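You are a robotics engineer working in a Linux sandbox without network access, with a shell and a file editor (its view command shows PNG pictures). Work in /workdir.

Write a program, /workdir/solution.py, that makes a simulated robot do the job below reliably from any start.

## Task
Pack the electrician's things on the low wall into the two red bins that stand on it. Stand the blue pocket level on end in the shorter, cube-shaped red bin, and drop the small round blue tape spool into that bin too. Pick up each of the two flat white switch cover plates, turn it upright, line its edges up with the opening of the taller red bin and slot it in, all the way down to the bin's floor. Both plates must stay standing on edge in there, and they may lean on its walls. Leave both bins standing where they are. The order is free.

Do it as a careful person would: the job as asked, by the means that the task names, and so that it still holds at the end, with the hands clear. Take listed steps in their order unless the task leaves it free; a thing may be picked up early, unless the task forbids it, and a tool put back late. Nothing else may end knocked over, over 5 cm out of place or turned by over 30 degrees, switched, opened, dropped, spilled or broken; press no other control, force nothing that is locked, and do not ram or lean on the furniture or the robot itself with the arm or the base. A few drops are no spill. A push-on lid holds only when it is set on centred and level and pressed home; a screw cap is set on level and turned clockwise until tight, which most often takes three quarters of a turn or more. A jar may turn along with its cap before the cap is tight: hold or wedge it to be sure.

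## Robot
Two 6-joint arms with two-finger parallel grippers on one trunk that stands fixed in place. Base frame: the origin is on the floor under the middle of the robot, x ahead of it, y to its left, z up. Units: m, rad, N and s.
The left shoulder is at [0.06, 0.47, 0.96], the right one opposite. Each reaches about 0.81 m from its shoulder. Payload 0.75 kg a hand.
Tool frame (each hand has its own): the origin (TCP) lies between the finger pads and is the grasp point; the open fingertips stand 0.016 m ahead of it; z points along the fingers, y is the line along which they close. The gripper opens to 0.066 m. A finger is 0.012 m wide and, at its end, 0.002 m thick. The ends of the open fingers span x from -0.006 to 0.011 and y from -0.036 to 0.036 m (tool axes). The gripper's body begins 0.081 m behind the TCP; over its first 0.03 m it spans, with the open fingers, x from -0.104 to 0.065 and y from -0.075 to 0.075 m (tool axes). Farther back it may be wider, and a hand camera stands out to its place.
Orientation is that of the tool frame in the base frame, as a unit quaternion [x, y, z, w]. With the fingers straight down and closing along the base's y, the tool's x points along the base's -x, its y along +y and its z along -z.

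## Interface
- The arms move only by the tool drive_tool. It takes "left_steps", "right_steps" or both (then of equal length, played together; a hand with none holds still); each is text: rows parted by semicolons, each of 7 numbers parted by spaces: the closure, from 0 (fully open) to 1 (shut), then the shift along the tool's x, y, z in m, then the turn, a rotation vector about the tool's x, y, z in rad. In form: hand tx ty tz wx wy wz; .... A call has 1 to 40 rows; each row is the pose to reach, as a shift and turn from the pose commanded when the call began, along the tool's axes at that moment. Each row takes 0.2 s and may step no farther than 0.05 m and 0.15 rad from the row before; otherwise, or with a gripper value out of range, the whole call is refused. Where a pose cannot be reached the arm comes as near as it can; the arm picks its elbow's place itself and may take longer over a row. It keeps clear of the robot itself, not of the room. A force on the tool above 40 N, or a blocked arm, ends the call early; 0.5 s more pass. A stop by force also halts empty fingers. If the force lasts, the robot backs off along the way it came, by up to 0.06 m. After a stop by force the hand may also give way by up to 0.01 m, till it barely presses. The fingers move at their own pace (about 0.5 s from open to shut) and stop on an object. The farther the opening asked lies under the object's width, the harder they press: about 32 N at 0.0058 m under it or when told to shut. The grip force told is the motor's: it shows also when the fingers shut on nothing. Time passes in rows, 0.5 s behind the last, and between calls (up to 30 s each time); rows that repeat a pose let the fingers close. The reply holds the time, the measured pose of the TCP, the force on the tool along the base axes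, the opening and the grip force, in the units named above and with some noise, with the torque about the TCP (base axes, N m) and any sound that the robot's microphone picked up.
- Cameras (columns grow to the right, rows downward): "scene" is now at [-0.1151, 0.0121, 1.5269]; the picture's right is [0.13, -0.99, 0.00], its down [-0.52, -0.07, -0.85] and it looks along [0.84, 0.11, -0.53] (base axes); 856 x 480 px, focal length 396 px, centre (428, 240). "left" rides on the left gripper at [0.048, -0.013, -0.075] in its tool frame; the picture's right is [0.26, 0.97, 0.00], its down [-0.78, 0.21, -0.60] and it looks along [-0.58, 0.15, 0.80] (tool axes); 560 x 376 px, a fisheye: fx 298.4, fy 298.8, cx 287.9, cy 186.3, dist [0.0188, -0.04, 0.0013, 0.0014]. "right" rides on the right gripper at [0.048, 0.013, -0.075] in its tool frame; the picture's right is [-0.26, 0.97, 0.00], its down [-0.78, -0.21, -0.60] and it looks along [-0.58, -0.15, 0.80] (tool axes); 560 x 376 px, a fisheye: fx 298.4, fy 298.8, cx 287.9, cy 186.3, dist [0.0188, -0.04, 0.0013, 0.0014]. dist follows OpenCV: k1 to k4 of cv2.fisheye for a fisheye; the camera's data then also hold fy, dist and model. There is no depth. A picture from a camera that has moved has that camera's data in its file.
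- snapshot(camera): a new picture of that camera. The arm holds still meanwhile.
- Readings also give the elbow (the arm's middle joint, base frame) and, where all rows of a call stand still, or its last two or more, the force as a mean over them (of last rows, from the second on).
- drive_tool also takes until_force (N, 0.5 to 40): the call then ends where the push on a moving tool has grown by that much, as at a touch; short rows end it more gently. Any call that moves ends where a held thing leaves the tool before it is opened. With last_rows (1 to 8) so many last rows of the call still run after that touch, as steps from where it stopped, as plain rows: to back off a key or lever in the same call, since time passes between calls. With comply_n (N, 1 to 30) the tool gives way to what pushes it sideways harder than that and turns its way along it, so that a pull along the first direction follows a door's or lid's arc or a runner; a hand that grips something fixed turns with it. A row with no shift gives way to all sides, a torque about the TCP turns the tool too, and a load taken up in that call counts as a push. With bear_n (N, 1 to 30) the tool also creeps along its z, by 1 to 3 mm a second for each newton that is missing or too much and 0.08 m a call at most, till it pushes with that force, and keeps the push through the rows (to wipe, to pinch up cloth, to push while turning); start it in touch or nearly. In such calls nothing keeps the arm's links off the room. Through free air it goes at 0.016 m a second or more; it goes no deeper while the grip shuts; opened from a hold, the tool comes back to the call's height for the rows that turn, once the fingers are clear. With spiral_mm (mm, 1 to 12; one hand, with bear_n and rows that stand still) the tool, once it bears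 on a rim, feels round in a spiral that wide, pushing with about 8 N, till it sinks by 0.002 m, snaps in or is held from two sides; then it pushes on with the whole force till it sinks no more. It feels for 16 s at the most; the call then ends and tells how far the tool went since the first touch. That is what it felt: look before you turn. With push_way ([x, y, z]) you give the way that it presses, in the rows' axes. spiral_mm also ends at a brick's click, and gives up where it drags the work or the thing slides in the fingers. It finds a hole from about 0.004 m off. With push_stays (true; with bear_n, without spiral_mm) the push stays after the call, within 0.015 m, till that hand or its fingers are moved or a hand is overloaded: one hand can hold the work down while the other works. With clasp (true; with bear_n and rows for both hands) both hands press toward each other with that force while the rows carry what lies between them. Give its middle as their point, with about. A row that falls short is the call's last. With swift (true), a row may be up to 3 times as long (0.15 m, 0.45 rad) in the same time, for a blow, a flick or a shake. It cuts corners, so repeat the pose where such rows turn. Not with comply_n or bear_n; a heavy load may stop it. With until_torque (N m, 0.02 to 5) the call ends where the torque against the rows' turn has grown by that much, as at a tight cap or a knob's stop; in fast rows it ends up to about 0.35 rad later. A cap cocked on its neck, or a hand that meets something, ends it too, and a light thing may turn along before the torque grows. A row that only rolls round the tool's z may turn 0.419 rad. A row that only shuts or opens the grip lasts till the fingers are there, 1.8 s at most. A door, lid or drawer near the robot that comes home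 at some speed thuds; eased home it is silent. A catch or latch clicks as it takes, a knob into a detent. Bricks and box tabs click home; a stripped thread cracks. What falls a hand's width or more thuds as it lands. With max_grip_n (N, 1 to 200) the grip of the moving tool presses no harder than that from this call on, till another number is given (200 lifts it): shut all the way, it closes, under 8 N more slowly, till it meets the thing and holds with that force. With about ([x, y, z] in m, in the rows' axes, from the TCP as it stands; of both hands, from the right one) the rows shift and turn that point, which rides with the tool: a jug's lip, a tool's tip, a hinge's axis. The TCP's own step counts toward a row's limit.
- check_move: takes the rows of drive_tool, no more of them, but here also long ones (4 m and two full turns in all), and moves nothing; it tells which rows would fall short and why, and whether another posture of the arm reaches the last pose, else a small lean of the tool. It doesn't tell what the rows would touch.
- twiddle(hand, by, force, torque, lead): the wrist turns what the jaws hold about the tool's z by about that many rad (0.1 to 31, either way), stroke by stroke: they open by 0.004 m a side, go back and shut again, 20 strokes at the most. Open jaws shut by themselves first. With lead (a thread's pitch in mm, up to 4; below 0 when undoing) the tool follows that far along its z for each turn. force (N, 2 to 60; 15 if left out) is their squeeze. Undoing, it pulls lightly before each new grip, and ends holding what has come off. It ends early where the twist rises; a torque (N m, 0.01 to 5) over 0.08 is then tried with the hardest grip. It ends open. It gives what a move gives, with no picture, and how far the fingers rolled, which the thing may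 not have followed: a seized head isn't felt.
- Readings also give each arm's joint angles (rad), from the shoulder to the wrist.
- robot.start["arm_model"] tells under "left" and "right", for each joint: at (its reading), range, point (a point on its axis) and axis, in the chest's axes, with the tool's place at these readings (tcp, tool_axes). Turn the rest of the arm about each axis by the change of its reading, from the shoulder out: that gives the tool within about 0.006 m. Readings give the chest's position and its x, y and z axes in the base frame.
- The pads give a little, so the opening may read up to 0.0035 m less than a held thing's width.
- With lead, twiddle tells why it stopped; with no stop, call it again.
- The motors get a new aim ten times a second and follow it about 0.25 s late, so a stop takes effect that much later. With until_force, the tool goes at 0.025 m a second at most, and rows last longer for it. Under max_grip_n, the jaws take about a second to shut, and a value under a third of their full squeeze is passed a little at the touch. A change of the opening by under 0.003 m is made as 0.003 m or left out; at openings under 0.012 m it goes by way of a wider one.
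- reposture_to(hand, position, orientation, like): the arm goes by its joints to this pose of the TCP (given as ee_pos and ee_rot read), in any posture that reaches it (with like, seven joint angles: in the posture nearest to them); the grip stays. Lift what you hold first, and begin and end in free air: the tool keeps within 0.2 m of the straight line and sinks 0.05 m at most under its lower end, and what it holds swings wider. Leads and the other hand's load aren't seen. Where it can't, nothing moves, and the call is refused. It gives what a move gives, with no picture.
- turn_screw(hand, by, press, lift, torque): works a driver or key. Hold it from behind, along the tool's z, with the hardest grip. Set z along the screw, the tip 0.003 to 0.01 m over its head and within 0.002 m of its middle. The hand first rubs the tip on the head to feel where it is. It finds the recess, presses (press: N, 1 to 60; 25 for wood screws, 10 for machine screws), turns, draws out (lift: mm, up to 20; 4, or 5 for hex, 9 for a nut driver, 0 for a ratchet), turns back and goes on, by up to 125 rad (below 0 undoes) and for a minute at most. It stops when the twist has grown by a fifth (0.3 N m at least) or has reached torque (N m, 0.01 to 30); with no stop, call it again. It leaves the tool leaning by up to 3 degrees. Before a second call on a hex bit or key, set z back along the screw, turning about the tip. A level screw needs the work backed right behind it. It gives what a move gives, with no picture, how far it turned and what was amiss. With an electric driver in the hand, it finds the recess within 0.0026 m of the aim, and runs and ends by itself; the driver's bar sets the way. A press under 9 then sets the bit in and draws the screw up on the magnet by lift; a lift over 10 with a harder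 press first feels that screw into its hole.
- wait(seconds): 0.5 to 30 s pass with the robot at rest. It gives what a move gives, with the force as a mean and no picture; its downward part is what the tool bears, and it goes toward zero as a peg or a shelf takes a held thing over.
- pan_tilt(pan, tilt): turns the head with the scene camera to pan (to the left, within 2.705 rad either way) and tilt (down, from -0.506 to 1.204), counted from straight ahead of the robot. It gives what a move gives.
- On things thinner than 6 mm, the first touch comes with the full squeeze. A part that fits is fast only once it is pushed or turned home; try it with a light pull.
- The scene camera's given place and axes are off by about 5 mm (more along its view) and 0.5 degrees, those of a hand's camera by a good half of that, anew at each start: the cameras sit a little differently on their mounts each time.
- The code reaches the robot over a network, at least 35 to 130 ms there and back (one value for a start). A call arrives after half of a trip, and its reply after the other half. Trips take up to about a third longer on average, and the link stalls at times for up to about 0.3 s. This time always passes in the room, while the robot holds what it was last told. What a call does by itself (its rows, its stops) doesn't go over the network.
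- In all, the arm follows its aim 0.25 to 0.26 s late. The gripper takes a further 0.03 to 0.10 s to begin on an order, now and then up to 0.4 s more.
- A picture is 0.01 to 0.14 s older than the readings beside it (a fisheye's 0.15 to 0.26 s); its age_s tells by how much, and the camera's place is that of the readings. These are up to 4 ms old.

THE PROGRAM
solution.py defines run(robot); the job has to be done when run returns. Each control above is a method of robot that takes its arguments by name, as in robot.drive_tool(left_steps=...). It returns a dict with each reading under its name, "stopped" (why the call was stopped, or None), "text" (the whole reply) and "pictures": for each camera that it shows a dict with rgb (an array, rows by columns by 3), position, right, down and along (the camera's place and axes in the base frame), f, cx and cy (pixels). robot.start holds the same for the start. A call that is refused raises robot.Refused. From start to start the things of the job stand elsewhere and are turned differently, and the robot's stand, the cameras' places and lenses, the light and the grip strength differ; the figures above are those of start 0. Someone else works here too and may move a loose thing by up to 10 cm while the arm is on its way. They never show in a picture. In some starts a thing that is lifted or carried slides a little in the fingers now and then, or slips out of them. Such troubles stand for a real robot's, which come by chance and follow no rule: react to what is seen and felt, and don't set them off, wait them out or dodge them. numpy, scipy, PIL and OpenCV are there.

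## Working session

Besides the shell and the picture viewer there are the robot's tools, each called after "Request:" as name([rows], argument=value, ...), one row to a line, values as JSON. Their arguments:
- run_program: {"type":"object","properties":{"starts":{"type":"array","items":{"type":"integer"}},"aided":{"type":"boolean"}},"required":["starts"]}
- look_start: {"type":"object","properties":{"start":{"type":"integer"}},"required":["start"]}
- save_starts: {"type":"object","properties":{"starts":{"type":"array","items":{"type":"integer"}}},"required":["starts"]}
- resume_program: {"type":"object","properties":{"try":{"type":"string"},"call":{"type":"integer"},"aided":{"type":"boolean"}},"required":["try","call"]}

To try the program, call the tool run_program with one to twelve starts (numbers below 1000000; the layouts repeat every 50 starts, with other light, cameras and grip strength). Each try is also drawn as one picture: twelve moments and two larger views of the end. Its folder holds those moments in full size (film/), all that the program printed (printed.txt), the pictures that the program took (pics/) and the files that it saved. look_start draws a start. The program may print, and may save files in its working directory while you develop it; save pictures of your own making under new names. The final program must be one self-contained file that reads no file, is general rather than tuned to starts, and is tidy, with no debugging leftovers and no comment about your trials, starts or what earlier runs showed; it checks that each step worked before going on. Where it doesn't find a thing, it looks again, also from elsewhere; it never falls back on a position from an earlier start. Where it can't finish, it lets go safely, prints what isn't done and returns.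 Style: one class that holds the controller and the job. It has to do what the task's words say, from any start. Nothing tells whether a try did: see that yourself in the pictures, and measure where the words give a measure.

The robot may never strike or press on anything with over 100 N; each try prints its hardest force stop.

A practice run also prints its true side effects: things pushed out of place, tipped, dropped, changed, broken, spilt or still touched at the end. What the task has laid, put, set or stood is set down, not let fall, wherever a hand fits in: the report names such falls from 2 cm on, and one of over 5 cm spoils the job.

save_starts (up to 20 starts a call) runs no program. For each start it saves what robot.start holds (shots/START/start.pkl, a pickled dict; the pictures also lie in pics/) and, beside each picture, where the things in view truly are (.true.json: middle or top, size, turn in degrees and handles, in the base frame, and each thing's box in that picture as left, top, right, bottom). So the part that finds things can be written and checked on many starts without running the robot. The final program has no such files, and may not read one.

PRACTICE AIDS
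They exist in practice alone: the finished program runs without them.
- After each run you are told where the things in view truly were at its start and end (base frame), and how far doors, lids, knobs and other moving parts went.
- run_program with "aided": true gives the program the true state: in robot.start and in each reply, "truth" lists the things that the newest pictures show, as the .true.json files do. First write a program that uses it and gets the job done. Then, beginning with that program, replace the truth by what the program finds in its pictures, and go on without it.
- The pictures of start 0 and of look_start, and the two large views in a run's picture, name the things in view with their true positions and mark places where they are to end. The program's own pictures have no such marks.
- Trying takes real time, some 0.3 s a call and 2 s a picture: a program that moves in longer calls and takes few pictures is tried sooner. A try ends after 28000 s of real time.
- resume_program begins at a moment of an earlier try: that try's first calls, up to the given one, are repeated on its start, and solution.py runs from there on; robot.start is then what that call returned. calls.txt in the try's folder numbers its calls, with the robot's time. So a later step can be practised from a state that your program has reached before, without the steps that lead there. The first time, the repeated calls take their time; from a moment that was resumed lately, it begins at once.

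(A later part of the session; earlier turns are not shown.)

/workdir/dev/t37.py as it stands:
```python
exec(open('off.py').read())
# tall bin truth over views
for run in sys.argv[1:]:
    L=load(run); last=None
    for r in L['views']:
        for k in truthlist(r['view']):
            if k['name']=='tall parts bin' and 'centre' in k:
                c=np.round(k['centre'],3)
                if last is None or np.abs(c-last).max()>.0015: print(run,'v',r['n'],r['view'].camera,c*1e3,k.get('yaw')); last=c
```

```bash
cd /workdir/dev; wc p*.py; cat build.sh; python t37.py 026_start77
```

```text
   420   2328  18106 p1_base.py
   620   4070  35439 p2_ctrl.py
   328   2494  20523 p3_job.py
   551   3000  28614 p4_exec.py
   339   1766  17074 p4_old.py
     4      3     43 p5_run.py
  2262  13661 119799 total
#!/bin/bash
cd /workdir/dev
if [ "$1" = final ]; then cat p1_base.py p2_ctrl.py p3_job.py p4_exec.py p5_run.py > ../solution.py
else cat p1_base.py p2_ctrl.py p3_job.py p4_exec.py devtools.py harness.py $1 > ../solution.py; fi
python3 -m py_compile ../solution.py && wc -l ../solution.py
026_start77 v 5 left [579.  -7. 939.] -128.0
026_start77 v 46 right [577. -18. 939.] -132.0
026_start77 v 52 right [574. -32. 939.] -133.0
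```

```bash
cd /workdir/dev; cat p4_exec.py
```

```text
    # ------------------------------------------------------------ keeping track of things

    def park(self, hand):
        if np.abs(self.parking(hand) - self.arms[hand].goal).max() > 0.2:
            self.travel(hand, self.parking(hand))

    def loose(self):
        return [thing for thing in self.things.values() if thing.model and not thing.holder and not thing.packed]

    def survey(self):
        """Finds the things that aren't where they were thought to be: with the head, then with the hands."""
        missing = self.loose()
        for thing in missing:
            if thing.pose is not None:
                thing.was_at = thing.pose
        for pan, tilt in HEAD_TURNS:
            self.order("pan_tilt", pan=pan, tilt=tilt)
            view = self.take("scene")
            if self.wall.pose is None:
                self.find_wall(view)
            report = self.fit(view).report
            missing = self.find(view, [thing for thing in missing if thing.pose is None or (
                report[thing.name].worst < 0.4 if report[thing.name].shown > 12 else thing.missed)])
            if all(thing.searches > 1 for thing in missing):
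                break
        if (pan, tilt) != HEAD_TURNS[0]:
            self.order("pan_tilt", pan=HEAD_TURNS[0][0], tilt=HEAD_TURNS[0][1])
        self.fence_off()
        for hand in HANDS:
            self.search(hand, [thing for thing in missing if thing.pose is None and thing.searches < 2])
        for thing in self.loose():
            thing.searches = 0 if thing.pose is not None else thing.searches + 1
            if thing.pose is not None and thing.was_at is not None:
                if thing.model.colour == "red":
                    self.carry_contents(thing)
                if thing.missed and apart(thing.pose, thing.was_at)[0] < 0.008:
                    thing.least -= 0.05
                    if thing.missed in HANDS and not self.held(thing.missed):
                        self.distrust(thing.missed)
            thing.missed = None
        self.fence_off()

    def search(self, hand, missing):
        """Looks along the wall for things with a hand's camera."""
        if not missing or self.held(hand):
            return
        for share in (0.9, 0.5, 0.1):
            spot = carried(self.wall.pose, np.array([WALL_WIDTH / 2, share * self.arms[hand].shoulder[1], 0]))
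            with suppress(Setback):
                self.travel(hand, self.viewpoint(hand, spot, 15, 0.33))
                missing = self.find(self.take(hand), missing)
            if not missing:
                break
        self.park(hand)

    def carry_contents(self, vessel):
        """What is packed goes along with a bin that has been found anew."""
        period = math.pi if vessel is self.tall else math.pi / 2
        turn = heading_of(vessel.pose[:3, 0]) - heading_of(vessel.was_at[:3, 0])
        vessel.pose = vessel.pose @ spin(Z, wrapped(turn, period) - turn)
        for thing in self.plates if vessel is self.tall else [self.level]:
            if thing.packed:
                self.stow(thing, thing.inside)

    def stow(self, thing, inside):
        """Notes where a thing stands in its bin."""
        thing.packed, thing.inside = True, inside
        self.put(thing, self.bin_for(thing).pose @ inside, [0] * 6)

    def bin_for(self, thing):
        return self.cube if thing.model.colour == "blue" else self.tall

    def play(self, thing):
        """How far a thing may have shifted and turned unnoticed: in the fingers, or on the wall."""
        if thing.holder:
            return [0.005, 0.0007, 0.005, 1 * DEG, 6 * DEG, 1 * DEG]
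        return [0.007, 0.007, 0, 0, 0, 5 * DEG]

    def reconsider(self, view, thing, seen):
        """Starts a thing afresh if it fits the picture clearly better nearby; tells whether it does."""
        pose, covariance = thing.pose, self.covariance.copy()
        if thing.holder:
            guesses = [pose @ frame(X * shift) for shift in (-0.015, 0.015, -0.035, 0.035)]
            widest = 6 if thing is self.level else 2
            guesses += [spin(Y, k * 16 * DEG) @ pose for k in range(-widest, widest + 1) if k]
        else:
            guesses = [frame(0.015 * way) @ pose for way in (X, -X, Y, -Y)]
        best = self.choose(view, thing, [pose, *guesses], self.play(thing))
        if best.worst > 0.65 and best.match * best.shown > 1.15 * seen.match * seen.shown:
            return True
        thing.pose, self.covariance = pose, covariance
        return False

    def confirm(self, camera, *things, trusting=False):
        return self.bear_out(self.take(camera), things, trusting)

    def bear_out(self, view, things, trusting=False):
        """Makes sure by a picture that the things are about where they are thought to be."""
        for thing in things:
            if thing.holder and not self.gripping(thing.holder):
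                raise Setback(f"the {thing.name} has slipped out of the fingers")
            if thing.holder:
                self.blur(thing.slot, np.multiply(self.play(thing), 0.2))
        report = self.fit(view).report
        for thing in things:
            seen = report[thing.name]
            if seen.shown < 13 or thing.holder and (trusting or thing is self.spool):
                continue
            if seen.worst > (0.6 if thing.holder else thing.least) or self.reconsider(view, thing, seen):
                continue
            if not thing.holder:
                thing.missed = view.camera
                raise Setback(f"the {thing.name} isn't where it was")
            if view.camera == thing.holder and seen.worst < 0.4 and seen.match < 0.6:
                raise Setback(f"the {thing.name} has turned in the fingers")
        return self.absorb(view)

    def gripping(self, hand):
        return self.reading[f"{hand}_finger_gap"] > 0.002

    def peer(self, hand, vessel):
        """Looks into a bin from above; gives the picture with a grid of rays through the opening."""
        self.set_gap(hand, FULL_GAP)
        self.travel(hand, self.viewpoint(hand, vessel.pose[:3, 3] + Z * 0.04, 0, 0.18))
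        view = self.confirm(hand, vessel)
        camera, steps = self.poses_in(view, self.state)[0], np.linspace(-0.46, 0.46, 80)
        spots = carried(vessel.pose, np.array(list(itertools.product(steps, steps, [0.5]))) * vessel.model.size)
        pixels = project(view.lens, camera, spots).reshape(len(steps), len(steps), 2)
        return Record(view=view, eye=camera[:3, 3], rays=unit(spots - camera[:3, 3]),
                      free=sampled(view.free, pixels) > 0.99, rgb=sampled(cv2.blur(view.image, (2, 2)), pixels))

    def calibrate(self, hand, *things):
        """Looks at things from two sides, which tells how far the arm is off its readings."""
        arm = self.arms[hand]
        if arm.calibrated:
            return
        middle = np.mean([thing.pose[:3, 3] for thing in things], axis=0)
        self.set_gap(hand, FULL_GAP)
        self.travel(hand, self.viewpoint(hand, middle, 30, 0.28, -10 * arm.side))
        self.look(hand)
        self.travel(hand, self.viewpoint(hand, middle, 5, 0.24, 15 * arm.side))
        view = self.take(hand)
        if any(thing is self.tall for thing in things):
            self.choose(view, self.tall, [self.tall.pose, self.tall.pose @ spin(Z, math.pi / 2)], self.play(self.tall))
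        self.bear_out(view, things)
        arm.calibrated = True

    def take_turn(self, hand):
        """Gets the other arm out of the way."""
        self.park(other_hand(hand))

    # ------------------------------------------------------------ picking up and setting down

    def arrive(self, hand, make_plan, *things, second_look=False):
        """Goes to the start of a plan, and plans again till a look from there bears the plan out."""
        for _ in range(4):
            plan = make_plan()
            if not plan:
                raise Setback(f"the {hand} hand finds no way to reach the {things[0].name}")
            before = [thing.pose for thing in things]
            if not self.held(hand) and self.arms[hand].gap != plan.gap:
                self.set_gap(hand, plan.gap)
            self.travel(hand, plan.q)
            self.confirm(hand, *things)
            if second_look:
                self.confirm("scene", things[-1])
            changes = np.array([apart(pose, thing.pose) for pose, thing in zip(before, things)])
            if np.all(changes < (0.005, 4 * DEG)):
                plan.relative = [inverse(before[0]) @ pose for pose in plan.poses]
                return plan
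        raise Setback(f"the {things[0].name} doesn't stay put")

    def back_out(self, hand):
        """Leaves a tight place by the way noted for it; if that is out of reach, upward from the shoulder."""
        arm = self.arms[hand]
        if arm.way_out and not self.trace(hand, subdivided([self.tool_at(hand, arm.goal), *arm.way_out], 0.016, 0.1), arm.goal):
            arm.way_out = [self.tool_at(hand, arm.goal - [0, lift, 0, 0, 0, 0]) for lift in (0.04, 0.08, 0.12)]
        while arm.way_out:
            self.follow(hand, arm.way_out[:1], 0.06)
            del arm.way_out[0]

    def pick(self, hand, thing, make_plan):
        """Takes hold of a thing by a plan, looking on the way in, and lifts it."""
        camera = "scene" if thing.model is MODELS["plate"] else hand
        plan = self.arrive(hand, make_plan, thing, second_look=camera != hand)
        *approach, grasp = plan.relative
        self.arms[hand].way_out, thing.touched = plan.poses[-2::-1], True
        for stops, speed in (([*approach, between(approach[-1], grasp, 0.55)], 0.08), ([grasp], 0.04)):
            before = thing.pose
            self.follow(hand, [thing.pose @ stop for stop in stops], speed)
            self.confirm(camera, thing)
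            if apart(before, thing.pose)[0] > 0.005:
                raise Setback(f"the {thing.name} has shifted")
        self.settle(hand, 0.003)
        for force in thing.model.squeezes:
            self.set_gap(hand, 0, max_grip_n=force)
        if not thing.model.grips[0] < self.reading[f"{hand}_finger_gap"] < thing.model.grips[1]:
            self.set_gap(hand, plan.gap)
            raise Setback(f"the fingers didn't close on the {thing.name}")
        thing.lay_at = thing.pose @ plan.end
        self.put(thing, self.seated(thing, inverse(self.tool(hand)) @ thing.lay_at),
                 [0.002, 0.0005, 0.002, 1 * DEG, 3 * DEG, 1 * DEG], hand)
        self.arms[hand].way_out = []
        self.follow(hand, [self.stand_off(hand, self.tool(hand), Z * 0.035)], 0.05)
        self.confirm(camera, thing)

    def seated(self, thing, pose):
        """A thing's pose in the hand once the fingers have squared it and centred it."""
        faces = pose[:3, 2 if thing.model is MODELS["plate"] else 1]
        if thing is self.spool:
            faces = unit(Y - pose[1, 2] * pose[:3, 2])
        squared = frame(turn=np.cross(faces * np.sign(faces[1]), Y)) @ pose
        return frame(-Y * squared[1, 3]) @ squared

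    def lower(self, hand, target, path, looks=(), feel=0.0):
        """Takes the load along a path in a target's frame, looking before some of its stops.

        With feel it goes up to that much further, till the arm falls behind its aim because
        the load stands. An arm that stays behind well before the end has met something.
        """
        load, arm, end = self.held(hand), self.arms[hand], path[-1][2, 3]
        if feel:
            path = path[:-1] + [frame(Z * height) @ path[-1] for height in np.arange(0.012, -feel - 0.001, -0.004)]
        for k, stop in enumerate(path):
            if k in looks:
                self.confirm(hand, target, load, trusting=load is not self.level)
            arm.way_out.insert(0, self.tool_at(hand, arm.goal))
            goal = target.pose @ stop @ inverse(load.pose)
            self.follow(hand, [goal], 0.05)
            if stop[2, 3] > end + 0.01:
                self.settle(hand, 0.0038)
            behind = self.tool(hand)[2, 3] - goal[2, 3]
            left = behind + stop[2, 3] - end
            if behind > 0.007:
                self.follow(hand, [frame(Z * (behind - 0.003)) @ goal], 0.05)
                if left > 0.025:
                    raise Setback(f"the {load.name} has met something on its way down")
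            if behind > 0.0038 and left < 0.025:
                return

    def release(self, hand, gap):
        """Opens the fingers; the load is then a thing of the room again."""
        load = self.held(hand)
        pose = self.place(load)
        self.set_gap(hand, gap)
        self.put(load, pose, [0.003] * 3 + [2 * DEG] * 3)
        return load

    def put_in(self, hand, plan, looks, feel=0.0):
        """Lowers the load into a bin and lets go. One that slips out on the way down is looked for in the bin, too."""
        try:
            self.lower(hand, self.bin_for(self.held(hand)), plan.path, looks, feel)
        except Setback:
            if self.gripping(hand):
                raise
        self.stow(self.release(hand, plan.gap), plan.path[-1])

    def lay_down(self, hand, *places, **options):
        """Lays the load on the wall, at the best of some places."""
        load = self.held(hand)
        plan = self.arrive(hand, lambda: self.plan_laying(hand, *places, **options), load)
        self.lower(hand, self.wall, plan.path)
        self.release(hand, plan.gap)
        spot = (*load.pose[:2, 3], WALL_TOP + load.model.size[2] / 2)
        self.put(load, frame(spot, Z * heading_of(load.pose[:3, 0])), self.play(load))
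        self.arms[hand].way_out = plan.poses[-1:]
        self.back_out(hand)
        self.confirm(hand, load)

    def put_back(self, hand):
        """Lays a load that can't be packed now down about where it was picked up."""
        x, y = self.held(hand).lay_at[:2, 3]
        self.lay_down(hand, costs((0.022, 0.03, 0.042, 0.056, 0.07), 0.05, x - self.wall.pose[0, 3]),
                      costs(y + np.array([0, -0.015, 0.015, -0.04, 0.04, -0.08, 0.08]), 0.05, y))

    # ------------------------------------------------------------ the level and the spool

    def pack_level(self):
        hand, level, cube = "left", self.level, self.cube
        self.take_turn(hand)
        if not level.packed:
            self.calibrate(hand, level, cube)
            if not level.holder:
                if level.touched:
                    self.find_side(hand)
                self.pick(hand, level, lambda: self.plan_level(hand))
            plan = self.arrive(hand, lambda: self.plan_standing(hand, level.pose), cube, level, second_look=True)
            self.put_in(hand, plan, (2, 3), feel=0.016)
            self.arms[hand].way_out = [self.stand_off(hand, self.tool(hand), -0.06 * self.tool(hand)[:3, 2])]
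            self.back_out(hand)
        self.find_standing(self.peer(hand, cube).view)

    def find_side(self, hand):
        """Finds out which of its sides the level lies on, once it has been handled."""
        level, found = self.level, []
        x, y, heading = *level.pose[:2, 3], heading_of(level.pose[:3, 0])
        self.travel(hand, self.viewpoint(hand, level.pose[:3, 3], 5, 0.2))
        view = self.take(hand)
        for level.model in MODELS["level"], MODELS["level on its side"]:
            lying = frame((x, y, WALL_TOP + level.model.size[2] / 2), Z * heading)
            found.append((self.trial(view, level, lying, self.play(level)), level.model))
        best, level.model = max(found, key=lambda pair: pair[0].score)
        self.put(level, best.pose, self.play(level))
        self.absorb(view)

    def find_standing(self, view):
        """Makes sure that the level is in the cube bin, and finds out how it stands there."""
        level, cube, spread = self.level, self.cube, [0.003, 0.003, 0.001] + [3 * DEG] * 3
        stood, length = cube.pose @ level.inside, level.model.size[0]
        if self.choose(view, level, [stood], spread).match < 0.5:
            foot = np.array([*carried(stood, X * length / 2)[:2], WALL_TOP + BIN_FLOOR])
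            guesses = [stood]
            for heading, roll in itertools.product(np.arange(0, 360, 20) * DEG, (0, math.pi / 2)):
                way, spot = cube.pose[:3, :2].T @ spin(Z, heading)[:3, 0], carried(inverse(cube.pose), foot)[:2]
                reach = np.min((cube.model.size[:2] / 2 - 0.016 - spot * np.sign(way)) / (np.abs(way) + 1e-6))
                guesses.append(frame(foot, Z * heading) @ spin(Y, math.atan2(reach, cube.model.size[2]))
                               @ frame(Z * length / 2) @ hanging(roll))
            if self.choose(view, level, guesses, spread).match < 0.4:
                level.packed, level.pose = False, None
                raise Setback("the level isn't seen in the cube bin")
        level.inside = inverse(cube.pose) @ level.pose

    def relay_spool(self):
        """The right hand moves the spool to where the left one reaches it."""
        hand, spool = "right", self.spool
        self.take_turn(hand)
        self.calibrate(hand, *[thing for thing in (self.tall, spool) if thing.pose is not None and not thing.holder])
        if not spool.holder:
            self.pick(hand, spool, lambda: self.plan_spool(hand, spool.pose))
        self.lay_down(hand, costs((0.04, 0.055), 0.05, 0.055), costs(np.arange(-0.04, 0.13, 0.02), 0.01, 0.06),
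                      for_other=True)

    def pack_spool(self):
        hand, spool, cube = "left", self.spool, self.cube
        if spool.holder == "right" or not (spool.holder or spool.packed or self.plan_spool(hand, spool.pose)):
            self.relay_spool()
        self.take_turn(hand)
        if not spool.packed:
            self.calibrate(hand, cube)
            if not spool.holder:
                self.pick(hand, spool, lambda: self.plan_spool(hand, spool.pose))
            self.put_in(hand, self.arrive(hand, lambda: self.plan_drop(hand), cube, spool), (2,))
            spool.pose = None
            self.back_out(hand)
        inside = self.peer(hand, cube)
        if self.level.packed:
            self.find_standing(inside.view)
            beside = np.isinf(first_hit(placed(self.level.model.body, self.level.pose), inside.eye, inside.rays, 0.004))
            inside.free &= beside.reshape(inside.free.shape)
        if np.mean(inside.free & (tinge("blue", cv2.blur(inside.rgb, (3, 3))) > 0)) < 0.012:
            spool.packed = False
            raise Setback("the spool isn't seen in the cube bin")

    # ------------------------------------------------------------ the plates

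    def stroke(self, hand, plate, hold):
        """Slides a plate under two fingertips, one stroke of the way to where it can be pinched."""
        plan = self.arrive(hand, lambda: self.plan_sliding(hand, plate, hold), plate)
        self.arms[hand].way_out = plan.poses[:1]
        self.follow(hand, [frame(Z * 0.008) @ plate.pose @ plan.hold])
        self.confirm(hand, plate)
        self.follow(hand, [frame(-Z * 0.004) @ plate.pose @ plan.hold], 0.025)
        self.confirm(hand, plate)
        start, grip = plate.pose, inverse(plate.pose) @ self.tool(hand)
        grip = frame((*grip[:2, 3], plan.hold[2, 3] - 0.004)) @ frame(turn=turn_of(grip))
        self.arms[hand].way_out = [self.stand_off(hand, plan.finish @ grip, Z * 0.044)]
        self.follow(hand, [between(start, plan.finish, share) @ grip for share in np.linspace(0, 1, 6)[1:]], 0.05)
        self.back_out(hand)
        view = self.take(hand)
        guesses = [frame(plan.finish[:3, 3], turn_of(between(start, plan.finish, share))) for share in (1, 0.8, 0.55)]
        if self.choose(view, plate, guesses + [start], self.play(plate)).worst < 0.5:
            plate.missed = hand
            raise Setback(f"the {plate.name} didn't slide as planned")
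        self.absorb(view)

    def fetch_plate(self, hand, plate):
        """Slides a plate's end out over the wall's edge and pinches it there."""
        slotting = self.plan_slotting(hand, plate, self.plate_holds())
        if not slotting:
            raise Setback(f"no way found to slot the {plate.name} in")
        for _ in range(8):
            if self.plan_pickup(hand, plate, plate.pose, slotting.hold):
                return self.pick(hand, plate, lambda: self.plan_pickup(hand, plate, plate.pose, slotting.hold, 0.002))
            self.stroke(hand, plate, slotting.hold)
        raise Setback(f"the {plate.name} doesn't get to the wall's edge")

    def turn_upright(self, hand, plate):
        """Turns a plate upright well beside its bin. If it has shifted in the fingers, the head finds out how."""
        slotting = self.plan_slotting(hand, plate, [(0, inverse(plate.pose))])
        if not slotting:
            self.put_back(hand)
            raise Setback(f"the {plate.name} can't be slotted in as it is held")
        self.travel(hand, self.beside_bin(hand, slotting, costs(range(-60, 106, 15), 0.00002, 15)))
        view = self.take(hand)
        self.blur(plate.slot, np.multiply(self.play(plate), 0.2))
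        if not self.gripping(hand) or self.fit(view).report[plate.name].worst > 0.6:
            self.bear_out(view, [plate])
            return
        guesses = [spin(Y, angle * DEG) @ frame(Z * out) @ plate.pose for angle in range(-96, 97, 16) for out in (0, 0.01)]
        for heading in (55, 80, 30):
            self.travel(hand, self.beside_bin(hand, slotting, costs((heading - 12, heading, heading + 12), 0.0003, heading)))
            view, before = self.take("scene"), plate.pose
            seen = self.choose(view, plate, guesses, self.play(plate))
            if seen.worst > 0.6 and seen.shown > 20:
                self.absorb(view)
                return
            plate.pose = before

    def pack_plate(self, plate):
        hand, tall = "right", self.tall
        self.take_turn(hand)
        if not plate.packed:
            self.calibrate(hand, tall, plate)
            if not plate.holder:
                self.fetch_plate(hand, plate)
            self.turn_upright(hand, plate)
            plan = self.arrive(hand, lambda: self.plan_slotting(hand, plate, [(0, inverse(plate.pose))]), tall, plate,
                               second_look=True)
            self.put_in(hand, plan, (2, 4))
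            plate.stand = plan.stand
            above = self.stand_off(hand, self.tool(hand), Z * 0.055)
            self.arms[hand].way_out = [above, self.stand_off(hand, above, Z * 0.01 - 0.04 * self.toward(hand, above))]
            self.back_out(hand)
        self.find_slotted(self.peer(hand, tall), plate)

    def find_slotted(self, inside, plate):
        """Makes sure that a plate is in the tall bin, and finds out how it has come to rest.

        Its likely poses are drawn and compared with what the picture shows beyond the plate before it.
        """
        tall, half, (turn, aside, lean) = self.tall, plate.model.size / 2, plate.stand
        earlier = [other.inside for other in self.plates if other.packed and other is not plate]
        walls = first_hit(placed(tall.model.body, tall.pose), inside.eye, inside.rays)
        top = abs(spin(Z, turn)[:2, 1] @ tall.model.size[:2]) / 2 - BIN_WALL - 1.3 * half[2]

        def detail(picture):
            picture = picture.reshape(inside.free.shape)
            return ((cv2.GaussianBlur(picture, None, 0.8) - cv2.GaussianBlur(picture, None, 4)) * inside.free).ravel()

        def drawn(poses):
            """How plates would look: fading downward, with a dark slot, and with a light or a dark top edge."""
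            pictures, nearest = np.zeros((2, len(walls))), walls
            for pose in poses:
                hit = first_hit(placed(plate.model.body, tall.pose @ pose), inside.eye, inside.rays)
                spots = carried(inverse(tall.pose @ pose), inside.eye + np.minimum(hit, 1)[:, None] * inside.rays)
                slot = np.all(np.abs(spots[:, :2]) < (0.008, 0.004), axis=1)
                shades = 1 - np.outer((0, 0.7), spots[:, 0] < 0.0001 - half[0])
                pictures = np.where(hit < nearest, (0.62 - 7 * spots[:, 0] - 1.3 * slot) * shades, pictures)
                nearest = np.minimum(nearest, hit)
            return np.array([detail(picture) for picture in pictures])

        def resting(foot, side, skew, layer):
            tilt = abs(side) * math.asin((side * (top - 2.1 * half[2] * layer) - foot) / (2 * half[0]))
            return self.slotted(turn + skew * DEG, foot, tilt)

        known = drawn(earlier)
        explain = np.linalg.pinv(known)

        def novel(details):
            return unit(details - details @ explain @ known)

        seen = novel(detail(np.sqrt(inside.rgb[..., 1])))
        ways = costs((-3, 0, 3), 0.002), costs(range(len(earlier) + 1), 0)
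        outcomes = choices(costs(aside + np.linspace(-0.015, 0.015, 13), 3, aside), costs((-1, 0, 1), 0.04, np.sign(lean)), *ways)
        for side in (-1, 1):
            outcomes += choices({side * (0.004 - top): 0.03, side * (0.009 - top): 0.03}, {side: 0}, *ways)
        poses = [(cost, resting(*choice)) for cost, choice in outcomes]
        score, best = max(((np.max(novel(drawn([*earlier, pose])) @ seen) - cost, pose) for cost, pose in poses
                           if all(apart(pose, other)[0] > 0.004 for other in earlier)), key=lambda pair: pair[0])
        rgb = cv2.blur(inside.rgb, (3, 3))
        if score < 0.11 or np.mean(inside.free & (rgb[..., 1] > 0.55 * (rgb[..., 0] + 5))) < 0.02:
            plate.packed, plate.pose = False, None
            raise Setback(f"the {plate.name} isn't seen in the tall bin")
        self.stow(plate, best)

    # ------------------------------------------------------------ the job

    def prepare(self):
        for hand in HANDS:
            self.swing(hand, self.parking(hand))
            self.sight_fingers(hand)
        self.survey()

    def recover(self):
        """Gets the hands out of tight places and finds out where the things are."""
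        self.order("wait", seconds=1.0)
        for hand in HANDS:
            load = self.held(hand)
            if load and not self.gripping(hand):
                load.pose = load.holder = None
            self.back_out(hand)
            if not self.held(hand):
                if self.arms[hand].gap == 0:
                    self.set_gap(hand, FULL_GAP)
                self.park(hand)
        self.survey()
        if any(self.held(hand) and self.bin_for(self.held(hand)).pose is None for hand in HANDS):
            self.clear_hands()
            self.survey()

    def persist(self, step, tries):
        """Tries a step till it works, looking at everything afresh after each setback."""
        for _ in range(tries):
            try:
                if self.upset and self.wall.pose is not None:
                    self.recover()
                self.upset = False
                step()
                return
            except (Setback, self.robot.Refused) as setback:
                print(f"Setback: {setback}")
                self.upset = True

    def pack(self, thing):
        for needed in (self.bin_for(thing), thing):
            if needed.pose is None and not needed.packed:
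                raise Setback(f"the {needed.name} isn't found")
        if thing is self.level:
            self.pack_level()
        elif thing is self.spool:
            self.pack_spool()
        else:
            self.pack_plate(thing)
        thing.done = True

    def empty_hands(self):
        for hand in HANDS:
            if self.held(hand):
                self.put_back(hand)

    def clear_hands(self):
        self.empty_hands()
        for hand in HANDS:
            self.park(hand)

    def work(self):
        """The level goes in before the spool, which would lie in its way; the plate nearer to its bin before the other."""
        self.persist(self.prepare, 3)
        for last_round in (False, True):
            plates = sorted(self.plates, key=lambda plate: math.inf if plate.pose is None else -plate.pose[1, 3])
            for thing in (self.level, self.spool, *plates):
                if not thing.done and (thing is not self.spool or self.level.done or last_round):
                    self.persist(partial(self.pack, thing), 5)
                    self.persist(self.empty_hands, 3)
        self.persist(self.clear_hands, 3)
        for thing in (self.level, self.spool, *self.plates):
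            if not (thing.done and thing.packed):
                print(f"Not done: the {thing.name} isn't packed.")
            elif thing is not self.spool and slant_of(thing.pose) > 30 * DEG:
                print(f"The {thing.name} is in its bin, but has come to lean by over 30 degrees.")
```

```bash
cd /workdir/dev; cat p3_job.py
```

```text
    # ------------------------------------------------------------ planning

    def passage(self, hand, poses, gap, obstacles, needed, **notes):
        """Rates a path of the hand by its clearance and by the strain of the arm."""
        if not all(self.postures(hand, pose) for pose in poses):
            return None
        space = room(hand_model(hand, round(gap * 1000)), poses[::-1], obstacles, needed)
        entry = space > needed and self.entry(hand, poses)
        return entry and Record(hand=hand, poses=poses, gap=gap, clearance=space, q=entry.q, cost=entry.cost, **notes)

    def viewpoint(self, hand, target, slant, distance, swerve=0):
        """A posture whose camera looks down at a point from about that slant and distance."""
        obstacles, heading = self.obstacles(), heading_of(target - self.arms[hand].shoulder)
        model = hand_model(hand, round(FULL_GAP * 1000))

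        def rate(choice, needed):
            turned, slanted, roll, away = choice
            pose = (frame(target) @ pointing(heading + turned * DEG, slanted * DEG, roll * DEG)
                    @ frame(-Z * away, Y * 25 * DEG) @ frame(-CAMERA))
            entry = self.entry(hand, [pose])
            return entry and Record(q=entry.q, cost=entry.cost, clearance=room(model, [pose], obstacles, limit=0.05))

        best = best_of(choices(costs((swerve - 25, swerve, swerve + 25), 0.0002, swerve),
                               costs(range(slant, slant + 50, 8), 0.0005, slant),
                               costs((0, -90, 90, -150, 150), 0.00001),
                               costs((distance - 0.03, distance, distance + 0.04), 0.1, distance)), rate, 0.05, 0.02)
        if not best:
            raise Setback(f"the {hand} hand finds no place to look from")
        return best.q

    def toward(self, hand, pose):
        """The level direction from a shoulder to a pose."""
        return unit((pose[:3, 3] - self.arms[hand].shoulder) * [1, 1, 0])

    def stand_off(self, hand, pose, shift):
        """A shifted tool pose that leans toward the robot as far as the arm's reach needs."""
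        back, arm = np.cross(self.toward(hand, pose), Z), self.arms[hand]
        for lean in range(0, 21, 4):
            moved = frame(pose[:3, 3] + shift, back * lean * DEG) @ frame(-pose[:3, 3]) @ pose
            if np.linalg.norm(moved[:3, 3] - moved[:3, 2] * arm.palm - arm.shoulder) < 0.965 * (arm.upper + arm.fore):
                break
        return moved

    def plan_standing(self, hand, grip):
        """How to lower the level, held like this, into a far corner of the cube bin."""
        obstacles, (length, width, thick) = self.obstacles(self.level), self.level.model.size
        floor = self.cube.pose @ frame(Z * (BIN_FLOOR - self.cube.model.size[2] / 2))
        half = self.cube.model.size[0] / 2 - 0.005 - BIN_WALL - 0.005
        corners = {corner: 0.004 * (1 - unit(floor[:3, :2] @ corner) @ self.toward(hand, self.cube.pose))
                   for corner in itertools.product((-1, 1), repeat=2)}

        def rate(choice, needed):
            corner, turn = choice
            foot = np.abs(spin(Z, turn * DEG)[:2, :2]) @ [width / 2, thick / 2]
            stand = frame((*(corner * (half - foot)), length / 2 + BIN_FLOOR - self.cube.model.size[2] / 2)) @ hanging(turn * DEG)
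            path = [frame(Z * height) @ stand for height in (0.11, 0.07, 0.03, 0)]
            poses = [self.cube.pose @ pose @ inverse(grip) for pose in path]
            return self.passage(hand, poses + [poses[-1] @ frame(-Z * 0.06)], width + 0.02, obstacles, needed, path=path)

        return best_of(choices(corners, {turn: 0.003 * (turn % 90 > 0) for turn in range(0, 360, 30)}), rate, 0.012, 0.003)

    def plan_level(self, hand):
        """A grip across the level, toward the end that will be its top."""
        obstacles = self.obstacles(self.level, wall=False)
        wall = placed(WALL, frame(-Z * 0.008) @ self.wall.pose)
        obstacles, standing = joined([obstacles, wall]), {}

        def rate(choice, needed):
            end, cant, up, tilt, roll = choice
            hold = frame((-up, 0, 0.0002 * abs(cant) - 0.003)) @ pointing(0, tilt * DEG, roll * DEG) @ frame(-FINGERTIP)
            canted = spin(Z, end * DEG) @ spin(X, cant * DEG)
            grasp = self.level.pose @ canted @ hold
            pick = self.passage(hand, [self.stand_off(hand, grasp, -0.06 * grasp[:3, 2]), grasp], FULL_GAP, obstacles,
                                needed, end=spin(Z, end * DEG), hold=spin(X, cant * DEG) @ hold)
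            if pick and choice[2:] not in standing:
                standing[choice[2:]] = self.plan_standing(hand, inverse(hold))
            if pick and standing[choice[2:]]:
                pick.cost += 0.012 - standing[choice[2:]].score
                return pick
            return None

        return best_of(choices({0: 0, 180: 0}, costs((0, -6, 6, -12, 12), 0.0003),
                               costs((0.015, 0.025, 0.035, 0.045, 0.06), 0.1, 0.025),
                               costs((0, 15, 30, 45), 0.00005, 30), {0: 0, 180: 0.003}), rate, 0.012, 0.003)

    def plan_spool(self, hand, lying, least=0.003):
        """A grip across the middle of the spool's upper flange, with the spool lying at a pose."""
        wall = placed(WALL, frame(-Z * 0.009) @ self.wall.pose)
        obstacles = joined([self.obstacles(self.spool, wall=False), wall])
        heading = heading_of(lying[:3, 3] - self.arms[hand].shoulder)

        def rate(choice, needed):
            swerve, tilt = choice
            grasp = (frame(lying[:3, 3] - Z * 0.001, Z * (heading + swerve * DEG))
                     @ frame(X * 0.007 * math.tan(tilt * DEG)) @ pointing(0, tilt * DEG) @ frame(-FINGERTIP))
            return self.passage(hand, [self.stand_off(hand, grasp, -0.05 * grasp[:3, 2]), grasp], FULL_GAP, obstacles, needed,
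                                end=np.eye(4), hold=inverse(lying) @ grasp)

        return best_of(choices(costs(range(-75, 76, 15), 0.00003), costs((0, 10, 20, 30, 38, 45), 0.00008, 10)),
                       rate, 0.01, least)

    def plan_laying(self, hand, insets, alongs, for_other=False):
        """How to lay the load flat on the wall, at the best of some places; if asked, within the other hand's reach."""
        load, things = self.held(hand), self.obstacles(wall=False)
        obstacles = joined([things, placed(WALL, frame(-Z * 0.009) @ self.wall.pose)])
        gap = min(FULL_GAP, self.reading[f"{hand}_finger_gap"] + 0.025)

        def rate(choice, needed):
            inset, along, swerve = choice
            spot = (self.wall.pose[0, 3] + inset, along, WALL_TOP + load.model.size[2] / 2)
            lying = frame(spot, Z * swerve * DEG) @ frame(turn=turn_of(load.lay_at))
            down = lying @ inverse(load.pose)
            poses = [self.stand_off(hand, down, Z * 0.04), down, self.stand_off(hand, down, -0.045 * down[:3, 2])]
            plan = self.passage(hand, poses, gap, obstacles, needed,
                                path=[inverse(self.wall.pose) @ pose @ load.pose for pose in poses[:2]])
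            pickup = plan and (self.plan_spool(other_hand(hand), frame(spot), needed) if for_other else plan)
            if pickup:
                plan.clearance = min(plan.clearance, pickup.clearance, room(load.model.body, [lying], things))
                plan.cost += pickup.cost
            return pickup and plan

        return best_of(choices(insets, alongs, costs(range(-45, 46, 15), 0.00002)), rate, 0.008, 0.002)

    def plan_drop(self, hand):
        """How to bring the spool as far down into the cube bin as the fingers fit, beside the level."""
        obstacles, grip = self.obstacles(), self.spool.pose
        held_tilt = math.acos(min(1.0, abs(grip[2, 2]))) / DEG
        rim = self.cube.pose[:3, 3] + Z * self.cube.model.size[2] / 2
        away = unit((rim - self.level.pose[:3, 3]) * [1, 1, 0]) if self.level.packed else np.zeros(3)
        heading = heading_of(self.toward(hand, self.cube.pose))

        def rate(choice, needed):
            swerve, tilt, aside, depth = choice
            spot = rim + away * aside - Z * depth
            turn = pointing(heading + swerve * DEG, tilt * DEG)
            poses = [frame(spot + Z * up - turn[:3, :3] @ grip[:3, 3]) @ turn for up in (depth + 0.035, 0.015, 0)]
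            plan = self.passage(hand, poses, 0.06, obstacles, needed, path=[inverse(self.cube.pose) @ pose @ grip for pose in poses])
            if plan:
                fall = [frame(spot), frame((*spot[:2], WALL_TOP + 0.03))]
                plan.clearance = min(plan.clearance, room(self.spool.model.body, fall, obstacles) + 0.002)
            return plan

        return best_of(choices(costs(range(-60, 61, 15), 0.00001), costs((0, 10, 20, 30, 40), 0.00004, held_tilt),
                               costs((0.004, 0.009, 0.014, 0.019), 0.05, 0.014),
                               costs((0.03, 0.022, 0.014, 0.006, -0.002, -0.012), 0.15, 0.03)), rate, 0.006, 0.002)

    @staticmethod
    def plate_holds():
        """The tool on a plate's end, turned in its plane and with the camera looking along it; each with a cost.

        A grip beyond the middle lets the fingers deeper into the bin, one before it lengthens the reach.
        """
        holds = []
        for angle, beyond, depth, cost in ((0, 0, 0.015, 0), (15, 0.008, 0.015, 0.0003), (30, 0.016, 0.015, 0.0006),
                                           (45, 0.024, 0.015, 0.0009), (60, 0.024, 0.015, 0.0012), (55, 0, 0.013, 0.002),
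                                           (55, -0.018, 0.012, 0.003), (70, -0.018, 0.012, 0.004)):
            tip = frame((depth - MODELS["plate"].size[0] / 2, beyond, 0))
            holds.append((cost, tip @ pointing(angle * DEG, math.pi / 2, math.pi / 2) @ frame(-FINGERTIP)))
        return holds

    def slotted(self, turn, aside, lean, height=0.0, along=0.0):
        """A plate on edge in the tall bin, in the bin's frame: turned, set aside, leaning and raised."""
        foot = frame(Z * (BIN_FLOOR - self.tall.model.size[2] / 2), Z * turn) @ frame((along, aside, 0), -X * lean)
        return foot @ frame(Z * (height + MODELS["plate"].size[0] / 2)) @ hanging(0)

    def plan_slotting(self, hand, plate, holds):
        """How to lower a plate into the tall bin, for the best of some holds (each with its cost).

        The plate is let go leaning to one side, so that it comes to rest on that wall and leaves
        room for the other. Its foot would skid if it stood far from that wall, or askew.
        On the way in it may lean toward the robot, as far as the reach needs.
        """
        tall, length = self.tall, plate.model.size[0]
        depth = tall.model.size[2] - BIN_FLOOR
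        back = tall.pose[:3, :3].T @ np.cross(self.toward(hand, tall.pose), Z)
        obstacles, walls = self.obstacles(plate), placed(tall.model.body, tall.pose)
        first = next((other for other in self.plates if other.packed), None)
        taken = [placed(solid(first.model.skins[0] * [1, 1.3, 1]), first.pose)] if first else []
        landing = 0.03 if first and slant_of(first.pose) > 30 * DEG else 0.009

        def tipped(stand, height, tip):
            pose = frame(Z * 0.035 * math.sin(tip)) @ self.slotted(*stand, height)
            pivot = carried(pose, X * (length - np.clip(depth - height, 0, length)) / 2)
            return frame(pivot, back * tip) @ frame(-pivot) @ pose

        def plate_room(pose):
            """The room round the plate; deep in the bin the tapered walls and the first plate may guide it."""
            body = placed(plate.model.body, tall.pose @ pose)
            guided = 0.0035 * ramp(pose[2, 3], 0.06, 0.01)
            return min([clearance(body, walls, 0.02) + guided] + [clearance(body, other, 0.02) + 0.0025 for other in taken])

        def way_in(hold, stand, drop, tip, needed):
            heights = [depth + 0.014, *np.linspace(depth - 0.012, drop, 5)]
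            path = [tipped(stand, height, tip * DEG * min(1.0, (height - drop) / (depth - drop)) ** 1.7) for height in heights]
            plan = self.passage(hand, [tall.pose @ pose @ hold for pose in path], 0.013, obstacles, needed,
                                path=path, hold=hold, stand=stand, choice=(np.round(stand, 3), drop, tip))
            if plan:
                plan.clearance = min(plan.clearance, *map(plate_room, path[:-1]))
                plan.cost += tip * 0.00003
            return plan

        @lru_cache(maxsize=None)
        def foot_room(stand):
            return plate_room(self.slotted(*stand, landing))

        def rate(choice, needed):
            (turn, aside, side), k, lean, drop = choice
            hold, plans = holds[k][1], []
            stands = [(turn, aside - side * step, side * lean * DEG) for step in ((0,) if first else (0.009, 0))]
            for stand in stands:
                last = tall.pose @ self.slotted(*stand, drop) @ hold
                space = foot_room(stand) > needed and self.postures(hand, last) and room(hand_model(hand, 13), [last], obstacles)
                if not space or space <= needed:
                    return None
            for stand in stands:
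                plans.append(best_of([(tip * 0.00003, tip) for tip in (0, 8, 16, 24, 32)],
                                     partial(way_in, hold, stand, drop), 0.005, needed))
                if not plans[-1]:
                    return None
            plans[-1].clearance = min([plan.clearance for plan in plans] + [foot_room(stand) for stand in stands])
            return plans[-1]

        asides, leans = {0.004: 0.0003, 0.002: 0, 0: 0.002, -0.002: 0.005}, {5: 0.004, 6.5: 0.0008, 8: 0, 10: 0.0002}
        if first:
            asides = {aside: -0.2 * aside + 0.5 * max(0, -0.011 - aside) for aside in np.arange(-0.034, 0.013, 0.002)}
            leans = {5: 0.0015, 6.5: 0.0004, 8: 0, 12: 0.0004, 16: 0.0008}
        places = {}
        for quarters, side, aside in itertools.product(range(4), (-1, 1), asides):
            turn, narrow = quarters * math.pi / 2, quarters % 2
            foot = side * (aside + narrow * (tall.model.size[0] - tall.model.size[1]) / 2)
            forward = spin(Z, turn)[:3, 0] @ np.cross(Z, back) > -0.5
            if forward and foot_room((turn, foot, side * 5 * DEG)) > 0.0015:
                places[turn, foot, side] = asides[aside] + 0.005 * narrow
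        drops = {0.001: 0, 0.006: 0.0004, 0.011: 0.001, 0.016: 0.002, 0.023: 0.005, 0.03: 0.007, 0.038: 0.01, 0.044: 0.016}
        return best_of(choices(places, {k: cost for k, (cost, _) in enumerate(holds)}, leans,
                               {drop: cost for drop, cost in drops.items() if drop > landing - 0.01}), rate, 0.005, 0.0015)

    def beside_bin(self, hand, slotting, headings):
        """A posture like the first one of a slotting, but low over the wall beside the bin, at the best of some headings."""
        start, obstacles = slotting.poses[0], self.obstacles()
        middle = inverse(slotting.hold)[:3, 3]

        def rate(choice, _):
            away, height, heading = choice
            spot = (self.wall.pose[0, 3] + WALL_WIDTH / 2, self.tall.pose[1, 3] - away, WALL_TOP + height)
            turn = (heading - 90) * DEG - heading_of(start[:3, 1])
            pose = frame(spot, Z * turn) @ frame(turn=turn_of(start)) @ frame(-middle)
            q = self.posture(hand, pose, slotting.q)
            return q is not None and Record(q=q, clearance=room(hand_model(hand, 13), [pose], obstacles, limit=0.04),
                                            cost=0.002 * np.abs(q - slotting.q)[3:].sum() + self.strain(hand, q))

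        best = best_of(choices(costs((0.15, 0.18, 0.21), 0.1, 0.21), costs((0.105, 0.14, 0.2), 0.1, 0.105), headings),
                       rate, 0.04, 0.01)
        if not best:
            raise Setback(f"the {hand} hand finds no room beside the tall bin")
        return best.q

    def plan_pickup(self, hand, plate, lying, hold, needed=0.004):
        """How to pinch a plate, lying at a pose, by an end that stands out over the wall's edge."""
        obstacles, plans = self.obstacles(plate), []
        for end in (spin(Z, 0), spin(Z, math.pi), spin(X, math.pi), spin(Y, math.pi)):
            grasp = frame(Z * 0.001) @ lying @ end @ hold
            if grasp[0, 2] > 0.4 and grasp[0, 3] < self.wall.pose[0, 3]:
                before = grasp @ frame(-Z * 0.045)
                plans.append(self.passage(hand, [frame(Z * 0.04) @ before, before, grasp], 0.036, obstacles, needed,
                                          end=end, hold=hold))
        return max(filter(None, plans), key=lambda plan: min(plan.clearance, 0.008) - plan.cost, default=None)

    def plan_stroke(self, hand, plate, start, finish, needed=0.002):
        """How to set both fingertips on a plate to slide it from one pose to another."""
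        obstacles, turn = self.obstacles(plate, wall=False), apart(start, finish)[1]
        half = plate.model.size / 2

        def rate(choice, needed):
            skew, gap, along, flip, tilt = choice
            touch = frame((along, 0, half[2]), Z * (skew + flip) * DEG)
            if np.any(np.abs(carried(touch, np.outer((-gap / 2, gap / 2), Y))[:, :2]) > half[:2] - 0.009):
                return None
            hold = touch @ pointing(0, tilt * DEG) @ frame(-FINGERTIP - X * 0.005 * (tilt > 0))
            poses = [between(start, finish, share) @ hold for share in (0, 0.5, 1)]
            above = [self.stand_off(hand, pose, Z * 0.04) for pose in poses[::2]]
            return self.passage(hand, [above[0], *poses, above[1]], gap, obstacles, needed, hold=hold)

        return best_of(choices(costs((90, 70, 110, 50, 130, 25, 155, 0), 0.00002, 90), {FULL_GAP: 0, 0.044: 0.001 + 0.004 * turn},
                               costs((0, -0.012, 0.012, -0.025, 0.025), 0.1), {0: 0, 180: 0},
                               costs((0, 15, 30, 42), 0.00005)), rate, 0.01, needed)

    def plan_sliding(self, hand, plate, hold):
        """The first of the strokes that bring a plate to where it can be pinched."""
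        obstacles, start = self.obstacles(plate, wall=False), plate.pose
        yaw, (x, y, z) = heading_of(start[:3, 0]), start[:3, 3]
        cramped = min(0.0, clearance(placed(plate.model.body, start), obstacles) - 0.005)

        @lru_cache(maxsize=None)
        def pickup(inset, shift, heading):
            return self.plan_pickup(hand, plate, frame((self.wall.pose[0, 3] + inset, y + shift, z), Z * heading * DEG), hold)

        @lru_cache(maxsize=None)
        def stroke(a, b):
            return self.plan_stroke(hand, plate, frame((*a[:2], z), Z * a[2]), frame((*b[:2], z), Z * b[2]))

        def rate(choice, needed):
            inset, shift, heading, way, shift_first = choice
            turn = wrapped(heading * DEG - yaw, math.pi)
            turn -= way * math.copysign(math.pi, turn)
            goal = np.array([self.wall.pose[0, 3] + inset, y + shift, yaw + turn])
            stops = [np.array([x, y, yaw])] + [np.array([(x + goal[0]) / 2, y + shift, yaw])] * shift_first
            stops += list(np.linspace(stops[-1], goal, math.ceil(abs(turn) / (42 * DEG) + 1e-6) + 1)[1:])
            poses = [frame((*stop[:2], z), Z * stop[2]) for stop in stops]
            plan = pickup(inset, shift, heading)
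            if not plan or plan.clearance <= needed:
                return None
            sweep = room(plate.model.body, subdivided(poses, 0.012, 0.15)[1:], obstacles, limit=0.01)
            space = min(plan.clearance, 0.0075 + (sweep - cramped / 2) / 2)
            strokes = []
            for a, b in zip(stops, stops[1:]):
                strokes.append(space > needed and stroke(tuple(a.round(4)), tuple(b.round(4))))
                if not strokes[-1]:
                    return None
                space = min(space, strokes[-1].clearance)
            return Record(**{**vars(strokes[0]), "clearance": space, "cost": plan.cost}, finish=poses[1])

        candidates = choices({0.026: 0, 0.022: 0.0007, 0.018: 0.002}, costs((0, -0.008, 0.008, -0.016, 0.016, -0.03, 0.03, -0.05, 0.05), 0.03),
                             {heading: 0 for heading in range(-50, 51, 10)}, {0: 0, 1: 0}, {0: 0, 1: 0.001})
        turns = {(heading, way): abs(way * math.pi - abs(wrapped(heading * DEG - yaw, math.pi)))
                 for heading in range(-50, 51, 10) for way in (0, 1)}
        return best_of([(cost + 0.0015 * turns[choice[2:4]], choice) for cost, choice in candidates], rate, 0.01, 0.003)
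```

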